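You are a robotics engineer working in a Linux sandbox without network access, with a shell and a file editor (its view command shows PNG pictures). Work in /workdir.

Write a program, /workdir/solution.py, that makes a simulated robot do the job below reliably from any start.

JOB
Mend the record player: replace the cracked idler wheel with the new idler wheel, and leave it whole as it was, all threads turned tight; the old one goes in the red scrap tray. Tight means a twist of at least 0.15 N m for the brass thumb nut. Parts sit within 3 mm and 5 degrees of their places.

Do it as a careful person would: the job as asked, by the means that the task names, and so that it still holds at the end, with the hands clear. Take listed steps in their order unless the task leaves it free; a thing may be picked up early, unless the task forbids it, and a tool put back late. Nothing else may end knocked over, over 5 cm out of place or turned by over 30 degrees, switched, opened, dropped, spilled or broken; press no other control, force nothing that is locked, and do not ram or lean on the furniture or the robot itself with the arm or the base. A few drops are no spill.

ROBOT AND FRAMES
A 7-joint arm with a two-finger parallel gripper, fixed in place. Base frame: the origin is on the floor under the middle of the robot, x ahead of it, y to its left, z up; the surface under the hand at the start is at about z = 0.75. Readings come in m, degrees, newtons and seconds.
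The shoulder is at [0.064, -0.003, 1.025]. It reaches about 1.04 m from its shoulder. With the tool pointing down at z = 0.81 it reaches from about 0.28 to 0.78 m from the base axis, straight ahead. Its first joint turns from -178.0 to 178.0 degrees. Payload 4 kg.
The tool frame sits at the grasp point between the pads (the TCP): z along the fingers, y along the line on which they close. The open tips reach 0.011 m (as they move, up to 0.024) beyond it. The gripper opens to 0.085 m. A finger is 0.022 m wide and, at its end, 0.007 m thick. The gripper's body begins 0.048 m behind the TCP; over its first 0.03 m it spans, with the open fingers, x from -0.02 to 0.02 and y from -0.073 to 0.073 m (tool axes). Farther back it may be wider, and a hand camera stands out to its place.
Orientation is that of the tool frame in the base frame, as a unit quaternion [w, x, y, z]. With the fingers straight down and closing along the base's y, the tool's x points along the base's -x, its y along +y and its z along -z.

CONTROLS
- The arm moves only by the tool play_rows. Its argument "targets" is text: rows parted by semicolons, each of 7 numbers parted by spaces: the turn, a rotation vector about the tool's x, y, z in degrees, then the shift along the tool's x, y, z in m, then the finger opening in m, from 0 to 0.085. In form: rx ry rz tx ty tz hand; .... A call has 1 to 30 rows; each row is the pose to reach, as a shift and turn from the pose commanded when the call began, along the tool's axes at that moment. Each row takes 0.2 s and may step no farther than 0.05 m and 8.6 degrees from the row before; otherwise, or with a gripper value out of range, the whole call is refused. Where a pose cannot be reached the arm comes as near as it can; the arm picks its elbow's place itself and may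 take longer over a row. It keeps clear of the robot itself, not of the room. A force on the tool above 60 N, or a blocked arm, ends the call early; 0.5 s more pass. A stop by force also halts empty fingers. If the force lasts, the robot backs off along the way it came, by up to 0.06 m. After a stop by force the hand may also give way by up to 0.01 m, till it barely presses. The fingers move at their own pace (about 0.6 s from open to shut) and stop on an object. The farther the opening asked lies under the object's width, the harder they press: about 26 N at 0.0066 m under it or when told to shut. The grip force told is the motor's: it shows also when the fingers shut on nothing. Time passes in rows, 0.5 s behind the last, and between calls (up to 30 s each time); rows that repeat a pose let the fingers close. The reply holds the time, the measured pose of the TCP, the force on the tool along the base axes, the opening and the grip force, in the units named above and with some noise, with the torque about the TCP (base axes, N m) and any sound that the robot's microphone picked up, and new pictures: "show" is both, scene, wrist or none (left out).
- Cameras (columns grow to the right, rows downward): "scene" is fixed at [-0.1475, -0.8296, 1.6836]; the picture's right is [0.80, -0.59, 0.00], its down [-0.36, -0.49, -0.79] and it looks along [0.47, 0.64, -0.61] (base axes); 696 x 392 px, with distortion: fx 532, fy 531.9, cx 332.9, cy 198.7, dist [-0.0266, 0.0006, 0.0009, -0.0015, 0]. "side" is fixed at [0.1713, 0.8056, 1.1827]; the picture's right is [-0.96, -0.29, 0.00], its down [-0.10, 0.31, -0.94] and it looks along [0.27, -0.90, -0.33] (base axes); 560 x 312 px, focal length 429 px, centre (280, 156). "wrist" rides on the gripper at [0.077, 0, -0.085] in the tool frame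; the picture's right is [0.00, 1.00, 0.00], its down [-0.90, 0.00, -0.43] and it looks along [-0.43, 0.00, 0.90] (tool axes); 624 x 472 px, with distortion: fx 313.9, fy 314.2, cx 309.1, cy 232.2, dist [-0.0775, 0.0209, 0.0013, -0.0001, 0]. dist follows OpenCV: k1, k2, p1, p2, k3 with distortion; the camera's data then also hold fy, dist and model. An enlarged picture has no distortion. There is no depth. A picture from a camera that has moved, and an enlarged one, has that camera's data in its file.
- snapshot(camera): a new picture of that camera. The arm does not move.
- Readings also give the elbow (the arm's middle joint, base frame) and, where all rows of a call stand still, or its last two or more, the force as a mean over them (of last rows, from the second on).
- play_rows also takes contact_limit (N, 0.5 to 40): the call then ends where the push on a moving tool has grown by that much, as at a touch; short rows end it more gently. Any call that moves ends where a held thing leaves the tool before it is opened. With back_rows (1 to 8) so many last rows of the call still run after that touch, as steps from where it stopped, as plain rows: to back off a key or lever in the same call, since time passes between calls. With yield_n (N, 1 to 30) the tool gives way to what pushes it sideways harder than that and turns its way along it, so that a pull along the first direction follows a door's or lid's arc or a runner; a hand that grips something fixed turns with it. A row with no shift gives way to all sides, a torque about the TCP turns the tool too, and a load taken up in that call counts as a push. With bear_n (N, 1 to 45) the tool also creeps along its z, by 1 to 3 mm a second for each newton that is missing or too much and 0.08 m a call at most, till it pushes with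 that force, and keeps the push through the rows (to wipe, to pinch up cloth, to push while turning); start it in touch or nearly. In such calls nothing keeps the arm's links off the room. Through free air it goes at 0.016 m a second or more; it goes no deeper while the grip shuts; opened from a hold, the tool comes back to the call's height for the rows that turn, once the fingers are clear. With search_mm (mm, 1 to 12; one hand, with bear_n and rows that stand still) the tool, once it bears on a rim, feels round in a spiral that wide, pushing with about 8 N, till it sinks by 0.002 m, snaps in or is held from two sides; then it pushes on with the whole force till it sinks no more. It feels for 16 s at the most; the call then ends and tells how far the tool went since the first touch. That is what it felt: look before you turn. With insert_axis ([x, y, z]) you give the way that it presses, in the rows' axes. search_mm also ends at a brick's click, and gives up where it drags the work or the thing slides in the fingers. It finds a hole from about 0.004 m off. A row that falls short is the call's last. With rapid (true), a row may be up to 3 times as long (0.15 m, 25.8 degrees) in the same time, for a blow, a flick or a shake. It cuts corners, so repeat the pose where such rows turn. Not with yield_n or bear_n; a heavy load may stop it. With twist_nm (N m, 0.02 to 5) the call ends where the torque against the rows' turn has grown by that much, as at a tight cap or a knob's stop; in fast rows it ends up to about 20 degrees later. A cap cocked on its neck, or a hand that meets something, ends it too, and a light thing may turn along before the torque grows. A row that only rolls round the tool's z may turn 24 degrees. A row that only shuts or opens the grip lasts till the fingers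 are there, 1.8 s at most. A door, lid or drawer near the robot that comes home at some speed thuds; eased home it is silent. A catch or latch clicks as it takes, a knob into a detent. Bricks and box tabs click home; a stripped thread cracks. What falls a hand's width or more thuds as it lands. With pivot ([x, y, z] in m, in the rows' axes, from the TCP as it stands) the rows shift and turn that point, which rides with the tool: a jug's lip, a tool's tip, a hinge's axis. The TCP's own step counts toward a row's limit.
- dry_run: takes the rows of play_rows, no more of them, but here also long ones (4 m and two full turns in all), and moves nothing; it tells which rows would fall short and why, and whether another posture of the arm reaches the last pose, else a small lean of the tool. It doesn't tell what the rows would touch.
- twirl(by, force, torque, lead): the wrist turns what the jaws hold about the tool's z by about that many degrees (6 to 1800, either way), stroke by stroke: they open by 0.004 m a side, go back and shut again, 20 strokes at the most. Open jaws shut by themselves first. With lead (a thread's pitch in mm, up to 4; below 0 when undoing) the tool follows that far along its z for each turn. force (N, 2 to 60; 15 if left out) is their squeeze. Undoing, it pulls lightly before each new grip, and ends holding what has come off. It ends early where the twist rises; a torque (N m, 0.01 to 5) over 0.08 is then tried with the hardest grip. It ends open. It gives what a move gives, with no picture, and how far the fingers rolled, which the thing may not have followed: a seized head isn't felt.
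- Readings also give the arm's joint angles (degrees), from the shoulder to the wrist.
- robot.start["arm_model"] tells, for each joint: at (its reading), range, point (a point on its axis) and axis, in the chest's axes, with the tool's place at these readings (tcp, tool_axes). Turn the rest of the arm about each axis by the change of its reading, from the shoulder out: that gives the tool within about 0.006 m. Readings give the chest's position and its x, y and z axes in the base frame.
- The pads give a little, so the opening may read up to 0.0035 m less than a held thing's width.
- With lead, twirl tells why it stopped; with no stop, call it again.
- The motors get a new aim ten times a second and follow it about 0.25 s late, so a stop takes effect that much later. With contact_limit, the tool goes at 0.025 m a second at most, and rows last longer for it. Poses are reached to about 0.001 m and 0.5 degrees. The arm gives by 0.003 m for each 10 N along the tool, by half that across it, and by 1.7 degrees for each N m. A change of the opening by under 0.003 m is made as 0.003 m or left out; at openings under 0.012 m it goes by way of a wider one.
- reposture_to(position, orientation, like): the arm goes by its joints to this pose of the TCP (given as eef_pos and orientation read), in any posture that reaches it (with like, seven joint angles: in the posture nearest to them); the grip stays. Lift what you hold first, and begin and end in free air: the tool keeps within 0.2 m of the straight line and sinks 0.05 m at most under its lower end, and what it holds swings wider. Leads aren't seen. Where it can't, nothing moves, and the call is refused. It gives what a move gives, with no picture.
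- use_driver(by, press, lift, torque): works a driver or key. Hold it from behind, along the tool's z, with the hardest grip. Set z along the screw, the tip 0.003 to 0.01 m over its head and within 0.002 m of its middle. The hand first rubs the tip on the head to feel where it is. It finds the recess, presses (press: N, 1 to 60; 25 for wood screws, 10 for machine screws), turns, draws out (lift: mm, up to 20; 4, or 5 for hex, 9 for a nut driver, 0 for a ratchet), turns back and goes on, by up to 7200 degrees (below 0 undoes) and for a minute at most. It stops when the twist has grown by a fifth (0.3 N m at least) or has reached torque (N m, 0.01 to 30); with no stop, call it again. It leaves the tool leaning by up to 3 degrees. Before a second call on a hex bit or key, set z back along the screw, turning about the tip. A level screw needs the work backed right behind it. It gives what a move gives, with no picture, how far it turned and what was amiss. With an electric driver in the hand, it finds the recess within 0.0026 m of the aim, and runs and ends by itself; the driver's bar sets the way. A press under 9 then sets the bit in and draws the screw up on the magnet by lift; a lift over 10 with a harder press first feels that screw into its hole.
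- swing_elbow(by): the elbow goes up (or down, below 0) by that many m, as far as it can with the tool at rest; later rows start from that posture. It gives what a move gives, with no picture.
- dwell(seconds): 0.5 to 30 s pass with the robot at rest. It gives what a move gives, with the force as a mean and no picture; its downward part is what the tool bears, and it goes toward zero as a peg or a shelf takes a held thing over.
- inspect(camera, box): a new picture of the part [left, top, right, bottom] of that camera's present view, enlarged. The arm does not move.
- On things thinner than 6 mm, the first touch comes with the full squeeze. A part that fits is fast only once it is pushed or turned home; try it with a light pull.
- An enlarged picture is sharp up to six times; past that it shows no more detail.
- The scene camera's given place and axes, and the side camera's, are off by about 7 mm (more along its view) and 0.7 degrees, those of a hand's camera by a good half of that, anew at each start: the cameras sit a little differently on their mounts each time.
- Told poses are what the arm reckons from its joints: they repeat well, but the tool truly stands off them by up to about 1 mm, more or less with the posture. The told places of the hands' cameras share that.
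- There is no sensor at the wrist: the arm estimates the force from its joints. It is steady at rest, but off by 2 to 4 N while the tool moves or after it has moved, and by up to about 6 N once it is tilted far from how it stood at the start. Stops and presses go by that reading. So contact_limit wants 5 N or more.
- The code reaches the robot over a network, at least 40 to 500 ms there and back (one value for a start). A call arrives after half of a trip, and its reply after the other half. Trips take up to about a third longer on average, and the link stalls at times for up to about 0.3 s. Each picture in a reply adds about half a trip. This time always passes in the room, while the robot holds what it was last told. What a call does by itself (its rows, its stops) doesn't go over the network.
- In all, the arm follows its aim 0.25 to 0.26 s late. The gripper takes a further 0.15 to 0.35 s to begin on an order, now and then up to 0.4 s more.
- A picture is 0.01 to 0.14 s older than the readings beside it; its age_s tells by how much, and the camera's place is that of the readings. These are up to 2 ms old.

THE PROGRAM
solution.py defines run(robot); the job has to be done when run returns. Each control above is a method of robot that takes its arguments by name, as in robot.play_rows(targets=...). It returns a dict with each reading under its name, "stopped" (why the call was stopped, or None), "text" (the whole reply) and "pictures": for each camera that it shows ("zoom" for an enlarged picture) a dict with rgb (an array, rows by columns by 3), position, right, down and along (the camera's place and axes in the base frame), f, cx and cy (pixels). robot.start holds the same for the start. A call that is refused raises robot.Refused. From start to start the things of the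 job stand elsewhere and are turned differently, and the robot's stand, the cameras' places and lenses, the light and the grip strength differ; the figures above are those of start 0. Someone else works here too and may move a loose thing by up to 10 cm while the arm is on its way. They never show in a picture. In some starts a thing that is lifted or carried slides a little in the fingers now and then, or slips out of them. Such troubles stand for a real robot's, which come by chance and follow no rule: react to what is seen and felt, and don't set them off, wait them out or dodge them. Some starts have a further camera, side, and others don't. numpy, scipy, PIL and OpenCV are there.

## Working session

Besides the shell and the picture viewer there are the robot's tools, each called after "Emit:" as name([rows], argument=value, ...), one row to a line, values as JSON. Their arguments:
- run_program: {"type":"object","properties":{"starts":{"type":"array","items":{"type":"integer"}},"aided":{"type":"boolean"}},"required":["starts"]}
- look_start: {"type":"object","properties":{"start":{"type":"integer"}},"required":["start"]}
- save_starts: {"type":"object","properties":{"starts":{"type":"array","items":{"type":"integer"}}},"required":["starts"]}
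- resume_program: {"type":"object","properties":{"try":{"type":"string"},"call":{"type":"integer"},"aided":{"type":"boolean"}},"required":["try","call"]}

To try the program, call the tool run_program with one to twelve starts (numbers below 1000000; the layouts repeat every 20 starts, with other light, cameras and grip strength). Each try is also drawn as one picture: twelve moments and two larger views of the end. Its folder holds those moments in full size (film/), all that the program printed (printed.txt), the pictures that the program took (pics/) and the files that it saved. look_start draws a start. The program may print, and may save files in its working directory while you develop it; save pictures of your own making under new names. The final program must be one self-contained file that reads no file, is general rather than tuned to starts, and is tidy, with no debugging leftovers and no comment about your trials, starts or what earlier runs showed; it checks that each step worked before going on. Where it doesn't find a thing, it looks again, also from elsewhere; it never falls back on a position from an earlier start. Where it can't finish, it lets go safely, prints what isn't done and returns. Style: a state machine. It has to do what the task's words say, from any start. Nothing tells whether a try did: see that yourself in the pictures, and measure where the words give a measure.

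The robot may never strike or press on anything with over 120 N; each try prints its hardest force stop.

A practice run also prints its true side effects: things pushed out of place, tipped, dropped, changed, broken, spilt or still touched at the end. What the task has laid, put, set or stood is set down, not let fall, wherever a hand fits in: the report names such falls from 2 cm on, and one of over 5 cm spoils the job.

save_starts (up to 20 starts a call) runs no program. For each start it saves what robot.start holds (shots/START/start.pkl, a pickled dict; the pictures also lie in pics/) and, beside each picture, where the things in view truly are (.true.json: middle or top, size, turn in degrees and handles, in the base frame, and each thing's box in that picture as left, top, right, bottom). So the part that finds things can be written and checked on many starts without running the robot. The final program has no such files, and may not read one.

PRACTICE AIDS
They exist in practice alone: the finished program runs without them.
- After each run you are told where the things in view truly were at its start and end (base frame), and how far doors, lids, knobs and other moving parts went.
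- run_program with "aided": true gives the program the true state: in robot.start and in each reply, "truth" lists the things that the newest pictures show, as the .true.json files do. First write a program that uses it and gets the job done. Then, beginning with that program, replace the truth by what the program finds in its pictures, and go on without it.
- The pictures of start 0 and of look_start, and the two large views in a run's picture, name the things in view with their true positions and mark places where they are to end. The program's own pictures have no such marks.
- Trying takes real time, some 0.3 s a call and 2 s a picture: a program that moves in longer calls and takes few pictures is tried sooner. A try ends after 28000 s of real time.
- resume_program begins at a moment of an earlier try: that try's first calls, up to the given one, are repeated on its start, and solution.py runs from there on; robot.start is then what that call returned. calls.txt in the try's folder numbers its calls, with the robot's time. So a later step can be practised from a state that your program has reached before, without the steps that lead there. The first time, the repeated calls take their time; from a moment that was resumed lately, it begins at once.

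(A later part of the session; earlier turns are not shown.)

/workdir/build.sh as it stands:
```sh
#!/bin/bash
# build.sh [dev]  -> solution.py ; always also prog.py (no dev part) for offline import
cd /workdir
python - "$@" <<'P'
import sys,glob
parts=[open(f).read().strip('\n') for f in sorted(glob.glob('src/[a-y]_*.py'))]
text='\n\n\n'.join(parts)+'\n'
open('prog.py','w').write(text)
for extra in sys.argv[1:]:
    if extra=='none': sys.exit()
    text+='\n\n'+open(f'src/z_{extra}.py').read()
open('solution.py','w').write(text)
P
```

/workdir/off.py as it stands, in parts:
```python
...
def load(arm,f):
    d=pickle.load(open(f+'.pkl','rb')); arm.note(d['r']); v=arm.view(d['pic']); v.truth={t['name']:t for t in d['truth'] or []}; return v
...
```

Emit:
run_program(starts=[302,4907,319,6062,6079,6003,303,6042], aided=true)

```text
start 302: the program ran to its end; ended at 41 s after 27 calls; force stops 0; side effects: none; picture: runs/051_start302/film.png
truly, at the start (base frame, m): portable record player middle [0.272, 0.348, 0.815], turned -39.0 degrees; new idler wheel middle [0.237, 0.661, 0.771], turned -135.0 degrees; record platter middle [0.24, 0.381, 0.846], turned -39.0 degrees; brass thumb nut middle [0.24, 0.381, 0.873], turned -39.0 degrees; red scrap tray top [0.617, 0.258, 0.754], turned -47.0 degrees
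truly, at the end (base frame, m): portable record player middle [0.272, 0.348, 0.815], turned -39.0 degrees; new idler wheel middle [0.237, 0.661, 0.771], turned -135.0 degrees; record platter middle [0.24, 0.381, 0.846], turned -39.0 degrees; brass thumb nut middle [0.24, 0.381, 0.873], turned -39.0 degrees; red scrap tray top [0.617, 0.258, 0.754], turned -47.0 degrees; red scrap tray middle [0.617, 0.258, 0.764], turned -47.0 degrees; record player leaflet middle [0.554, 0.603, 0.883], turned -47.0 degrees
State.REMOVE_NUT no contact

start 4907: the program ran to its end; ended at 53 s after 28 calls; force stops 0; side effects: none; picture: runs/051_start4907/film.png
truly, at the start (base frame, m): portable record player middle [0.328, 0.304, 0.815], turned -39.0 degrees; new idler wheel middle [0.283, 0.622, 0.771], turned -135.0 degrees; record platter middle [0.296, 0.336, 0.846], turned -39.0 degrees; brass thumb nut middle [0.296, 0.336, 0.873], turned -39.0 degrees; red scrap tray top [0.641, 0.197, 0.754], turned -41.0 degrees
truly, at the end (base frame, m): portable record player middle [0.328, 0.304, 0.815], turned -39.0 degrees; new idler wheel middle [0.283, 0.622, 0.771], turned -135.0 degrees; record platter middle [0.296, 0.336, 0.846], turned -39.0 degrees; brass thumb nut middle [0.296, 0.336, 0.873], turned -39.0 degrees; red scrap tray top [0.641, 0.197, 0.754], turned -41.0 degrees; red scrap tray middle [0.641, 0.197, 0.764], turned -41.0 degrees; record player leaflet middle [0.56, 0.598, 0.883], turned -48.0 degrees
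State.REMOVE_NUT no contact

start 319: the program ran to its end; ended at 55 s after 30 calls; force stops 0; side effects: none; picture: runs/051_start319/film.png
truly, at the start (base frame, m): portable record player middle [0.339, 0.404, 0.815], turned -35.0 degrees; new idler wheel middle [0.227, 0.668, 0.771], turned -125.0 degrees; record platter middle [0.305, 0.434, 0.846], turned -35.0 degrees; brass thumb nut middle [0.305, 0.434, 0.873], turned -35.0 degrees; red scrap tray top [0.593, 0.27, 0.754], turned -46.0 degrees
truly, at the end (base frame, m): portable record player middle [0.339, 0.404, 0.815], turned -35.0 degrees; new idler wheel middle [0.227, 0.668, 0.771], turned -125.0 degrees; record platter middle [0.305, 0.434, 0.846], turned -35.0 degrees; brass thumb nut middle [0.305, 0.434, 0.873], turned -35.0 degrees; red scrap tray top [0.593, 0.27, 0.754], turned -46.0 degrees; record player leaflet middle [0.529, 0.623, 0.883], turned -43.0 degrees; spares board middle [0.227, 0.668, 0.762], turned -35.0 degrees; red scrap tray middle [0.593, 0.27, 0.764], turned -46.0 degrees
State.REMOVE_NUT no contact

start 6062: the program ran to its end; ended at 41 s after 28 calls; force stops 0; side effects: none; picture: runs/051_start6062/film.png
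truly, at the start (base frame, m): portable record player middle [0.272, 0.348, 0.815], turned -39.0 degrees; new idler wheel middle [0.237, 0.661, 0.771], turned -135.0 degrees; record platter middle [0.24, 0.381, 0.846], turned -39.0 degrees; brass thumb nut middle [0.24, 0.381, 0.873], turned -39.0 degrees; red scrap tray top [0.617, 0.258, 0.754], turned -47.0 degrees
truly, at the end (base frame, m): portable record player middle [0.272, 0.348, 0.815], turned -39.0 degrees; new idler wheel middle [0.237, 0.661, 0.771], turned -135.0 degrees; record platter middle [0.24, 0.381, 0.846], turned -39.0 degrees; brass thumb nut middle [0.24, 0.381, 0.873], turned -39.0 degrees; red scrap tray top [0.617, 0.258, 0.754], turned -47.0 degrees; red scrap tray middle [0.617, 0.258, 0.764], turned -47.0 degrees; record player leaflet middle [0.554, 0.603, 0.883], turned -47.0 degrees
State.REMOVE_NUT no contact

start 6079: the program ran to its end; ended at 45 s after 30 calls; force stops 0; side effects: none; picture: runs/051_start6079/film.png
truly, at the start (base frame, m): portable record player middle [0.34, 0.404, 0.815], turned -35.0 degrees; new idler wheel middle [0.227, 0.668, 0.771], turned -125.0 degrees; record platter middle [0.305, 0.433, 0.846], turned -35.0 degrees; brass thumb nut middle [0.305, 0.433, 0.873], turned -35.0 degrees; red scrap tray top [0.594, 0.27, 0.754], turned -46.0 degrees; spares board middle [0.227, 0.668, 0.762], turned -35.0 degrees
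truly, at the end (base frame, m): portable record player middle [0.34, 0.404, 0.815], turned -35.0 degrees; new idler wheel middle [0.227, 0.668, 0.771], turned -125.0 degrees; record platter middle [0.305, 0.433, 0.846], turned -35.0 degrees; brass thumb nut middle [0.305, 0.433, 0.873], turned -35.0 degrees; red scrap tray top [0.594, 0.27, 0.754], turned -46.0 degrees; record player leaflet middle [0.529, 0.623, 0.883], turned -43.0 degrees; spares board middle [0.227, 0.668, 0.762], turned -35.0 degrees; red scrap tray middle [0.594, 0.27, 0.764], turned -46.0 degrees
State.REMOVE_NUT no contact

start 6003: the program ran to its end; ended at 49 s after 28 calls; force stops 0; side effects: none; picture: runs/051_start6003/film.png
truly, at the start (base frame, m): portable record player middle [0.377, 0.442, 0.815], turned -41.0 degrees; new idler wheel middle [0.286, 0.717, 0.771], turned -134.0 degrees; record platter middle [0.347, 0.476, 0.846], turned -41.0 degrees; brass thumb nut middle [0.347, 0.476, 0.873], turned -41.0 degrees; red scrap tray top [0.619, 0.296, 0.754], turned -52.0 degrees
truly, at the end (base frame, m): portable record player middle [0.377, 0.442, 0.815], turned -41.0 degrees; new idler wheel middle [0.286, 0.717, 0.771], turned -134.0 degrees; record platter middle [0.347, 0.476, 0.846], turned -41.0 degrees; brass thumb nut middle [0.347, 0.476, 0.873], turned -41.0 degrees; red scrap tray top [0.619, 0.296, 0.754], turned -52.0 degrees; red scrap tray middle [0.619, 0.296, 0.764], turned -52.0 degrees; record player leaflet middle [0.597, 0.625, 0.883], turned -47.0 degrees
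State.REMOVE_NUT no contact

start 303: the program ran to its end; ended at 47 s after 26 calls; force stops 0; side effects: none; picture: runs/051_start303/film.png
truly, at the start (base frame, m): portable record player middle [0.377, 0.442, 0.815], turned -41.0 degrees; new idler wheel middle [0.286, 0.717, 0.771], turned -134.0 degrees; record platter middle [0.347, 0.476, 0.846], turned -41.0 degrees; brass thumb nut middle [0.347, 0.476, 0.873], turned -41.0 degrees; red scrap tray top [0.618, 0.296, 0.754], turned -52.0 degrees
truly, at the end (base frame, m): portable record player middle [0.377, 0.442, 0.815], turned -41.0 degrees; new idler wheel middle [0.286, 0.717, 0.771], turned -134.0 degrees; record platter middle [0.347, 0.476, 0.846], turned -41.0 degrees; brass thumb nut middle [0.347, 0.476, 0.873], turned -41.0 degrees; red scrap tray top [0.618, 0.296, 0.754], turned -52.0 degrees; red scrap tray middle [0.618, 0.296, 0.764], turned -52.0 degrees; record player leaflet middle [0.597, 0.625, 0.883], turned -47.0 degrees
State.REMOVE_NUT no contact

start 6042: the program ran to its end; ended at 42 s after 26 calls; force stops 0; side effects: none; picture: runs/051_start6042/film.png
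truly, at the start (base frame, m): portable record player middle [0.272, 0.348, 0.815], turned -39.0 degrees; new idler wheel middle [0.237, 0.661, 0.771], turned -135.0 degrees; record platter middle [0.24, 0.381, 0.846], turned -39.0 degrees; brass thumb nut middle [0.24, 0.381, 0.873], turned -39.0 degrees; red scrap tray top [0.617, 0.258, 0.754], turned -47.0 degrees; red scrap tray middle [0.617, 0.258, 0.764], turned -47.0 degrees
truly, at the end (base frame, m): portable record player middle [0.272, 0.348, 0.815], turned -39.0 degrees; new idler wheel middle [0.237, 0.661, 0.771], turned -135.0 degrees; record platter middle [0.24, 0.381, 0.846], turned -39.0 degrees; brass thumb nut middle [0.24, 0.381, 0.873], turned -39.0 degrees; red scrap tray top [0.617, 0.258, 0.754], turned -47.0 degrees; red scrap tray middle [0.617, 0.258, 0.764], turned -47.0 degrees; record player leaflet middle [0.554, 0.603, 0.883], turned -47.0 degrees
State.REMOVE_NUT no contact
```

```bash
cd /workdir && ./build.sh && cmp solution.py prog.py && cp solution.py solution_052.py && rm -f solution_048.py && echo "final build in place"
```

```text
final build in place
```

Emit:
run_program(starts=[7110,7211,7312,7413,7514,7615,7716,7817,7918,8019,8102,8203])

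```text
start 7110: the program ran to its end; ended at 653 s after 219 calls; force stops 0; side effects: none; picture: runs/052_start7110/film.png
truly, at the start (base frame, m): portable record player middle [0.527, -0.086, 0.815], turned -87.0 degrees; new idler wheel middle [0.596, 0.154, 0.771], turned 175.0 degrees; record platter middle [0.53, -0.041, 0.846], turned -87.0 degrees; brass thumb nut middle [0.53, -0.041, 0.873], turned -87.0 degrees; red scrap tray top [0.578, -0.398, 0.754], turned -91.0 degrees; spares board middle [0.596, 0.154, 0.762], turned -95.0 degrees
truly, at the end (base frame, m): portable record player middle [0.527, -0.086, 0.815], turned -87.0 degrees; new idler wheel middle [0.489, -0.079, 0.83], turned 148.0 degrees; record platter middle [0.53, -0.041, 0.846], turned -87.0 degrees; brass thumb nut middle [0.53, -0.041, 0.873], turned -42.0 degrees; cracked idler wheel middle [0.577, -0.398, 0.758], turned -115.0 degrees; red scrap tray top [0.578, -0.398, 0.754], turned -91.0 degrees; record player leaflet middle [0.767, -0.159, 0.883], turned -90.0 degrees; spares board middle [0.596, 0.154, 0.762], turned -95.0 degrees
The record player is mended.

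start 7211: the program ran to its end; ended at 635 s after 216 calls; force stops 0; side effects: none; picture: runs/052_start7211/film.png
truly, at the start (base frame, m): portable record player middle [0.47, -0.02, 0.815], turned -81.0 degrees; new idler wheel middle [0.607, 0.261, 0.771], turned 179.0 degrees; record platter middle [0.468, 0.026, 0.846], turned -81.0 degrees; brass thumb nut middle [0.468, 0.026, 0.873], turned -81.0 degrees; red scrap tray top [0.59, -0.27, 0.754], turned -90.0 degrees
truly, at the end (base frame, m): portable record player middle [0.47, -0.019, 0.815], turned -81.0 degrees; new idler wheel middle [0.432, -0.016, 0.83], turned 151.0 degrees; record platter middle [0.468, 0.026, 0.846], turned -81.0 degrees; brass thumb nut middle [0.468, 0.026, 0.873], turned 157.0 degrees; cracked idler wheel middle [0.59, -0.269, 0.758], turned -106.0 degrees; red scrap tray top [0.59, -0.27, 0.754], turned -90.0 degrees; record player leaflet middle [0.757, -0.021, 0.883], turned -90.0 degrees; spares board middle [0.607, 0.261, 0.762], turned -91.0 degrees; red scrap tray middle [0.59, -0.27, 0.764], turned -90.0 degrees
The record player is mended.

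start 7312: the program ran to its end; ended at 640 s after 217 calls; force stops 0; side effects: none; picture: runs/052_start7312/film.png
truly, at the start (base frame, m): portable record player middle [0.426, 0.007, 0.815], turned -86.0 degrees; new idler wheel middle [0.582, 0.258, 0.771], turned -177.0 degrees; record platter middle [0.428, 0.052, 0.846], turned -86.0 degrees; brass thumb nut middle [0.428, 0.052, 0.873], turned -86.0 degrees; red scrap tray top [0.564, -0.295, 0.754], turned -77.0 degrees
truly, at the end (base frame, m): portable record player middle [0.426, 0.007, 0.815], turned -86.0 degrees; new idler wheel middle [0.388, 0.014, 0.83], turned 160.0 degrees; record platter middle [0.428, 0.052, 0.846], turned -87.0 degrees; brass thumb nut middle [0.428, 0.052, 0.873], turned 171.0 degrees; cracked idler wheel middle [0.565, -0.294, 0.758], turned -119.0 degrees; red scrap tray top [0.564, -0.295, 0.754], turned -77.0 degrees; spares board middle [0.582, 0.258, 0.762], turned -87.0 degrees; record player leaflet middle [0.76, -0.01, 0.883], turned -90.0 degrees
The record player is mended.

start 7413: the program ran to its end; ended at 681 s after 221 calls; force stops 0; side effects: none; picture: runs/052_start7413/film.png
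truly, at the start (base frame, m): portable record player middle [0.41, 0.006, 0.815], turned -88.0 degrees; new idler wheel middle [0.585, 0.258, 0.771], turned -176.0 degrees; record platter middle [0.414, 0.051, 0.846], turned -88.0 degrees; brass thumb nut middle [0.414, 0.051, 0.873], turned -88.0 degrees; red scrap tray top [0.588, -0.316, 0.754], turned -83.0 degrees; record player leaflet middle [0.768, -0.014, 0.883], turned -87.0 degrees; spares board middle [0.585, 0.258, 0.762], turned -86.0 degrees; red scrap tray middle [0.588, -0.316, 0.764], turned -83.0 degrees
truly, at the end (base frame, m): portable record player middle [0.41, 0.006, 0.815], turned -88.0 degrees; new idler wheel middle [0.373, 0.015, 0.83], turned 160.0 degrees; record platter middle [0.414, 0.051, 0.846], turned -88.0 degrees; brass thumb nut middle [0.414, 0.051, 0.873], turned 167.0 degrees; cracked idler wheel middle [0.589, -0.315, 0.758], turned -122.0 degrees; red scrap tray top [0.589, -0.316, 0.754], turned -83.0 degrees; spares board middle [0.585, 0.259, 0.762], turned -86.0 degrees; record player leaflet middle [0.768, -0.014, 0.883], turned -87.0 degrees
The record player is mended.

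start 7514: the program ran to its end; ended at 710 s after 217 calls; force stops 0; side effects: none; picture: runs/052_start7514/film.png
truly, at the start (base frame, m): portable record player middle [0.383, -0.105, 0.815], turned -84.0 degrees; new idler wheel middle [0.632, 0.198, 0.771], turned -162.0 degrees; record platter middle [0.383, -0.06, 0.846], turned -84.0 degrees; brass thumb nut middle [0.383, -0.06, 0.873], turned -84.0 degrees; red scrap tray top [0.564, -0.358, 0.754], turned -79.0 degrees; spares board middle [0.632, 0.198, 0.762], turned -72.0 degrees
truly, at the end (base frame, m): portable record player middle [0.382, -0.104, 0.815], turned -84.0 degrees; new idler wheel middle [0.345, -0.098, 0.83], turned 155.0 degrees; record platter middle [0.383, -0.059, 0.846], turned -85.0 degrees; brass thumb nut middle [0.383, -0.059, 0.873], turned -165.0 degrees; cracked idler wheel middle [0.565, -0.358, 0.758], turned -101.0 degrees; red scrap tray top [0.564, -0.358, 0.754], turned -79.0 degrees; record player leaflet middle [0.768, -0.106, 0.883], turned -92.0 degrees
The record player is mended.

start 7615: the program ran to its end; ended at 663 s after 231 calls; force stops 0; side effects: none; picture: runs/052_start7615/film.png
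truly, at the start (base frame, m): portable record player middle [0.355, 0.397, 0.815], turned -38.0 degrees; new idler wheel middle [0.389, 0.658, 0.771], turned -135.0 degrees; record platter middle [0.322, 0.429, 0.846], turned -38.0 degrees; brass thumb nut middle [0.322, 0.429, 0.873], turned -38.0 degrees; red scrap tray top [0.749, 0.229, 0.754], turned -72.0 degrees
truly, at the end (base frame, m): portable record player middle [0.354, 0.397, 0.815], turned -38.0 degrees; new idler wheel middle [0.324, 0.374, 0.83], turned -143.0 degrees; record platter middle [0.322, 0.429, 0.846], turned -39.0 degrees; brass thumb nut middle [0.322, 0.429, 0.873], turned 157.0 degrees; cracked idler wheel middle [0.751, 0.231, 0.758], turned -75.0 degrees; red scrap tray top [0.75, 0.23, 0.754], turned -72.0 degrees; spares board middle [0.388, 0.658, 0.762], turned -45.0 degrees
Could not put the thumb nut on the spindle: the thumb nut left the fingers
The record player is mended.

start 7716: the program ran to its end; ended at 666 s after 223 calls; force stops 0; side effects: none; picture: runs/052_start7716/film.png
truly, at the start (base frame, m): portable record player middle [0.423, 0.385, 0.815], turned -47.0 degrees; new idler wheel middle [0.344, 0.695, 0.771], turned -130.0 degrees; record platter middle [0.396, 0.421, 0.846], turned -47.0 degrees; brass thumb nut middle [0.396, 0.421, 0.873], turned -47.0 degrees; red scrap tray top [0.709, 0.298, 0.754], turned -75.0 degrees
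truly, at the end (base frame, m): portable record player middle [0.423, 0.385, 0.815], turned -47.0 degrees; new idler wheel middle [0.389, 0.367, 0.83], turned -150.0 degrees; record platter middle [0.396, 0.422, 0.846], turned -42.0 degrees; brass thumb nut middle [0.396, 0.422, 0.873], turned 133.0 degrees; cracked idler wheel middle [0.709, 0.3, 0.758], turned -71.0 degrees; red scrap tray top [0.71, 0.299, 0.754], turned -75.0 degrees; record player leaflet middle [0.653, 0.639, 0.883], turned -46.0 degrees; spares board middle [0.344, 0.695, 0.762], turned -40.0 degrees
The record player is mended.

start 7817: the program ran to its end; ended at 745 s after 250 calls; force stops 0; side effects: none; picture: runs/052_start7817/film.png
truly, at the start (base frame, m): portable record player middle [0.377, -0.025, 0.815], turned -86.0 degrees; new idler wheel middle [0.586, 0.249, 0.771], turned 175.0 degrees; record platter middle [0.379, 0.021, 0.846], turned -86.0 degrees; brass thumb nut middle [0.379, 0.021, 0.873], turned -86.0 degrees; red scrap tray top [0.564, -0.315, 0.754], turned -69.0 degrees; record player leaflet middle [0.76, -0.01, 0.883], turned -90.0 degrees
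truly, at the end (base frame, m): portable record player middle [0.377, -0.024, 0.815], turned -86.0 degrees; new idler wheel middle [0.339, -0.017, 0.83], turned 146.0 degrees; record platter middle [0.379, 0.021, 0.846], turned -83.0 degrees; brass thumb nut middle [0.379, 0.021, 0.873], turned 69.0 degrees; cracked idler wheel middle [0.564, -0.314, 0.758], turned -111.0 degrees; red scrap tray top [0.564, -0.315, 0.754], turned -69.0 degrees; spares board middle [0.586, 0.249, 0.762], turned -95.0 degrees; record player leaflet middle [0.76, -0.01, 0.883], turned -90.0 degrees
Could not take off the thumb nut: the thumb nut left the fingers
Could not take off the platter: the platter left the fingers
The record player is mended.

start 7918: the program ran to its end; ended at 662 s after 219 calls; force stops 0; side effects: none; picture: runs/052_start7918/film.png
truly, at the start (base frame, m): portable record player middle [0.424, 0.298, 0.815], turned -48.0 degrees; new idler wheel middle [0.35, 0.543, 0.771], turned -134.0 degrees; record platter middle [0.397, 0.335, 0.846], turned -48.0 degrees; brass thumb nut middle [0.397, 0.335, 0.873], turned -48.0 degrees; red scrap tray top [0.699, 0.167, 0.754], turned -48.0 degrees; spares board middle [0.35, 0.543, 0.762], turned -44.0 degrees
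truly, at the end (base frame, m): portable record player middle [0.424, 0.298, 0.815], turned -48.0 degrees; new idler wheel middle [0.39, 0.281, 0.83], turned -156.0 degrees; record platter middle [0.398, 0.335, 0.846], turned -47.0 degrees; brass thumb nut middle [0.397, 0.335, 0.873], turned 163.0 degrees; cracked idler wheel middle [0.7, 0.168, 0.758], turned -73.0 degrees; red scrap tray top [0.7, 0.167, 0.754], turned -48.0 degrees; record player leaflet middle [0.644, 0.499, 0.883], turned -45.0 degrees; spares board middle [0.35, 0.543, 0.762], turned -44.0 degrees
The record player is mended.

start 8019: the program ran to its end; ended at 681 s after 234 calls; force stops 0; side effects: none; picture: runs/052_start8019/film.png
truly, at the start (base frame, m): portable record player middle [0.339, 0.404, 0.815], turned -35.0 degrees; new idler wheel middle [0.227, 0.668, 0.771], turned -125.0 degrees; record platter middle [0.305, 0.434, 0.846], turned -35.0 degrees; brass thumb nut middle [0.305, 0.434, 0.873], turned -35.0 degrees; red scrap tray top [0.593, 0.27, 0.754], turned -46.0 degrees; red scrap tray middle [0.593, 0.27, 0.764], turned -46.0 degrees
truly, at the end (base frame, m): portable record player middle [0.339, 0.404, 0.815], turned -35.0 degrees; new idler wheel middle [0.311, 0.379, 0.83], turned -145.0 degrees; record platter middle [0.306, 0.434, 0.846], turned -40.0 degrees; brass thumb nut middle [0.305, 0.434, 0.873], turned 173.0 degrees; cracked idler wheel middle [0.595, 0.271, 0.758], turned -65.0 degrees; red scrap tray top [0.594, 0.271, 0.754], turned -46.0 degrees; record player leaflet middle [0.529, 0.623, 0.883], turned -43.0 degrees; spares board middle [0.227, 0.668, 0.762], turned -35.0 degrees
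Could not put the cracked wheel in the scrap tray: the cracked idler wheel left the fingers
The record player is mended.

start 8102: the program ran to its end; ended at 689 s after 226 calls; force stops 0; side effects: none; picture: runs/052_start8102/film.png
truly, at the start (base frame, m): portable record player middle [0.272, 0.348, 0.815], turned -39.0 degrees; new idler wheel middle [0.237, 0.661, 0.771], turned -135.0 degrees; record platter middle [0.24, 0.381, 0.846], turned -39.0 degrees; brass thumb nut middle [0.24, 0.381, 0.873], turned -39.0 degrees; red scrap tray top [0.617, 0.258, 0.754], turned -47.0 degrees; spares board middle [0.237, 0.661, 0.762], turned -45.0 degrees
truly, at the end (base frame, m): portable record player middle [0.272, 0.348, 0.815], turned -39.0 degrees; new idler wheel middle [0.241, 0.325, 0.83], turned -150.0 degrees; record platter middle [0.24, 0.38, 0.846], turned -40.0 degrees; brass thumb nut middle [0.24, 0.38, 0.873], turned -154.0 degrees; cracked idler wheel middle [0.618, 0.257, 0.758], turned -76.0 degrees; red scrap tray top [0.618, 0.258, 0.754], turned -47.0 degrees; spares board middle [0.236, 0.66, 0.762], turned -45.0 degrees; record player leaflet middle [0.554, 0.603, 0.883], turned -47.0 degrees
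The record player is mended.

start 8203: the program ran to its end; ended at 684 s after 222 calls; force stops 0; side effects: none; picture: runs/052_start8203/film.png
truly, at the start (base frame, m): portable record player middle [0.377, 0.442, 0.815], turned -41.0 degrees; new idler wheel middle [0.286, 0.717, 0.771], turned -134.0 degrees; record platter middle [0.347, 0.476, 0.846], turned -41.0 degrees; brass thumb nut middle [0.347, 0.476, 0.873], turned -41.0 degrees; red scrap tray top [0.618, 0.296, 0.754], turned -52.0 degrees; spares board middle [0.286, 0.717, 0.762], turned -44.0 degrees
truly, at the end (base frame, m): portable record player middle [0.377, 0.442, 0.815], turned -41.0 degrees; new idler wheel middle [0.346, 0.421, 0.83], turned -150.0 degrees; record platter middle [0.347, 0.476, 0.846], turned -43.0 degrees; brass thumb nut middle [0.347, 0.476, 0.873], turned 130.0 degrees; cracked idler wheel middle [0.619, 0.297, 0.758], turned -69.0 degrees; red scrap tray top [0.619, 0.296, 0.754], turned -52.0 degrees; record player leaflet middle [0.597, 0.625, 0.883], turned -47.0 degrees; spares board middle [0.286, 0.717, 0.762], turned -44.0 degrees
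The record player is mended.
```

```bash
cd /workdir && cmp solution.py runs/052_start8203/solution.py && echo "solution.py is the tested file" && grep -nE "open\(|truth|pickle|start [0-9]|debug" solution.py; python - <<'P'
import json,glob
from PIL import Image, ImageDraw
sheet=Image.new('RGB',(3*506,4*184),'white')
for i,run in enumerate(sorted(glob.glob('runs/052_*'))):
    z=[(f,json.load(open(f))) for f in sorted(glob.glob(run+'/pics/*_zoom.json'))]
    top=max(d['f'] for f,d in z[1:] if d['position'][2]<1.0)
    f=[f for f,d in z if d['f']>0.9*top and d['position'][2]<1.0][-1]
    im=Image.open(f[:-5]+'.png').convert('RGB');w,h=im.size
    im=im.crop((w//2-235,h//2-235,w//2+235,h//2+235)).resize((180,180),Image.LANCZOS)
    ImageDraw.Draw(im).text((3,3),run[-4:],fill=(255,255,0))
    end=Image.open(run+'/film.png').convert('RGB').crop((960,410,1280,590))
    x,y=(i%3)*506,(i//3)*184
    sheet.paste(im,(x,y)); sheet.paste(end,(x+180,y))
sheet.save('/tmp/end052.png')
P
```

```text
solution.py is the tested file
```

View /tmp/end052.png

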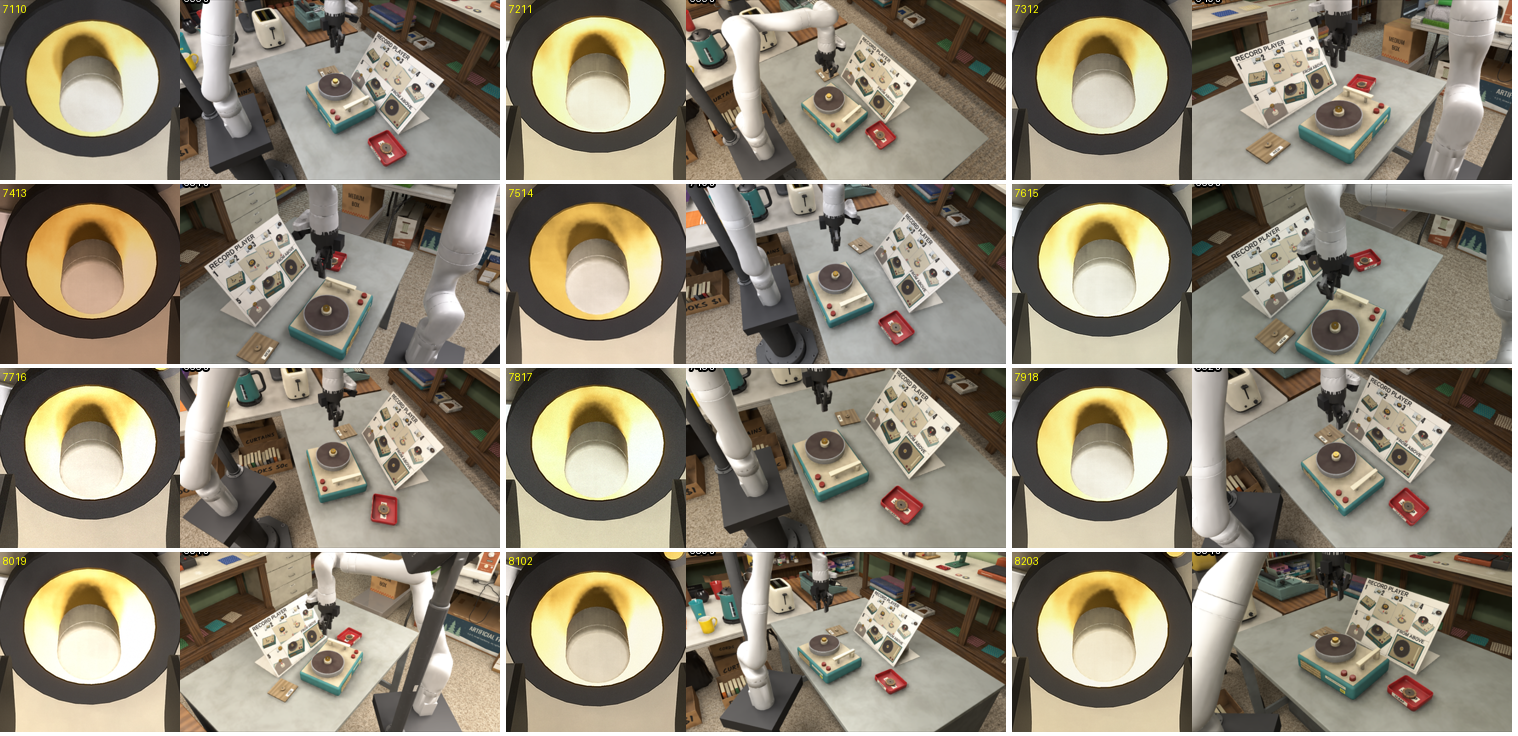

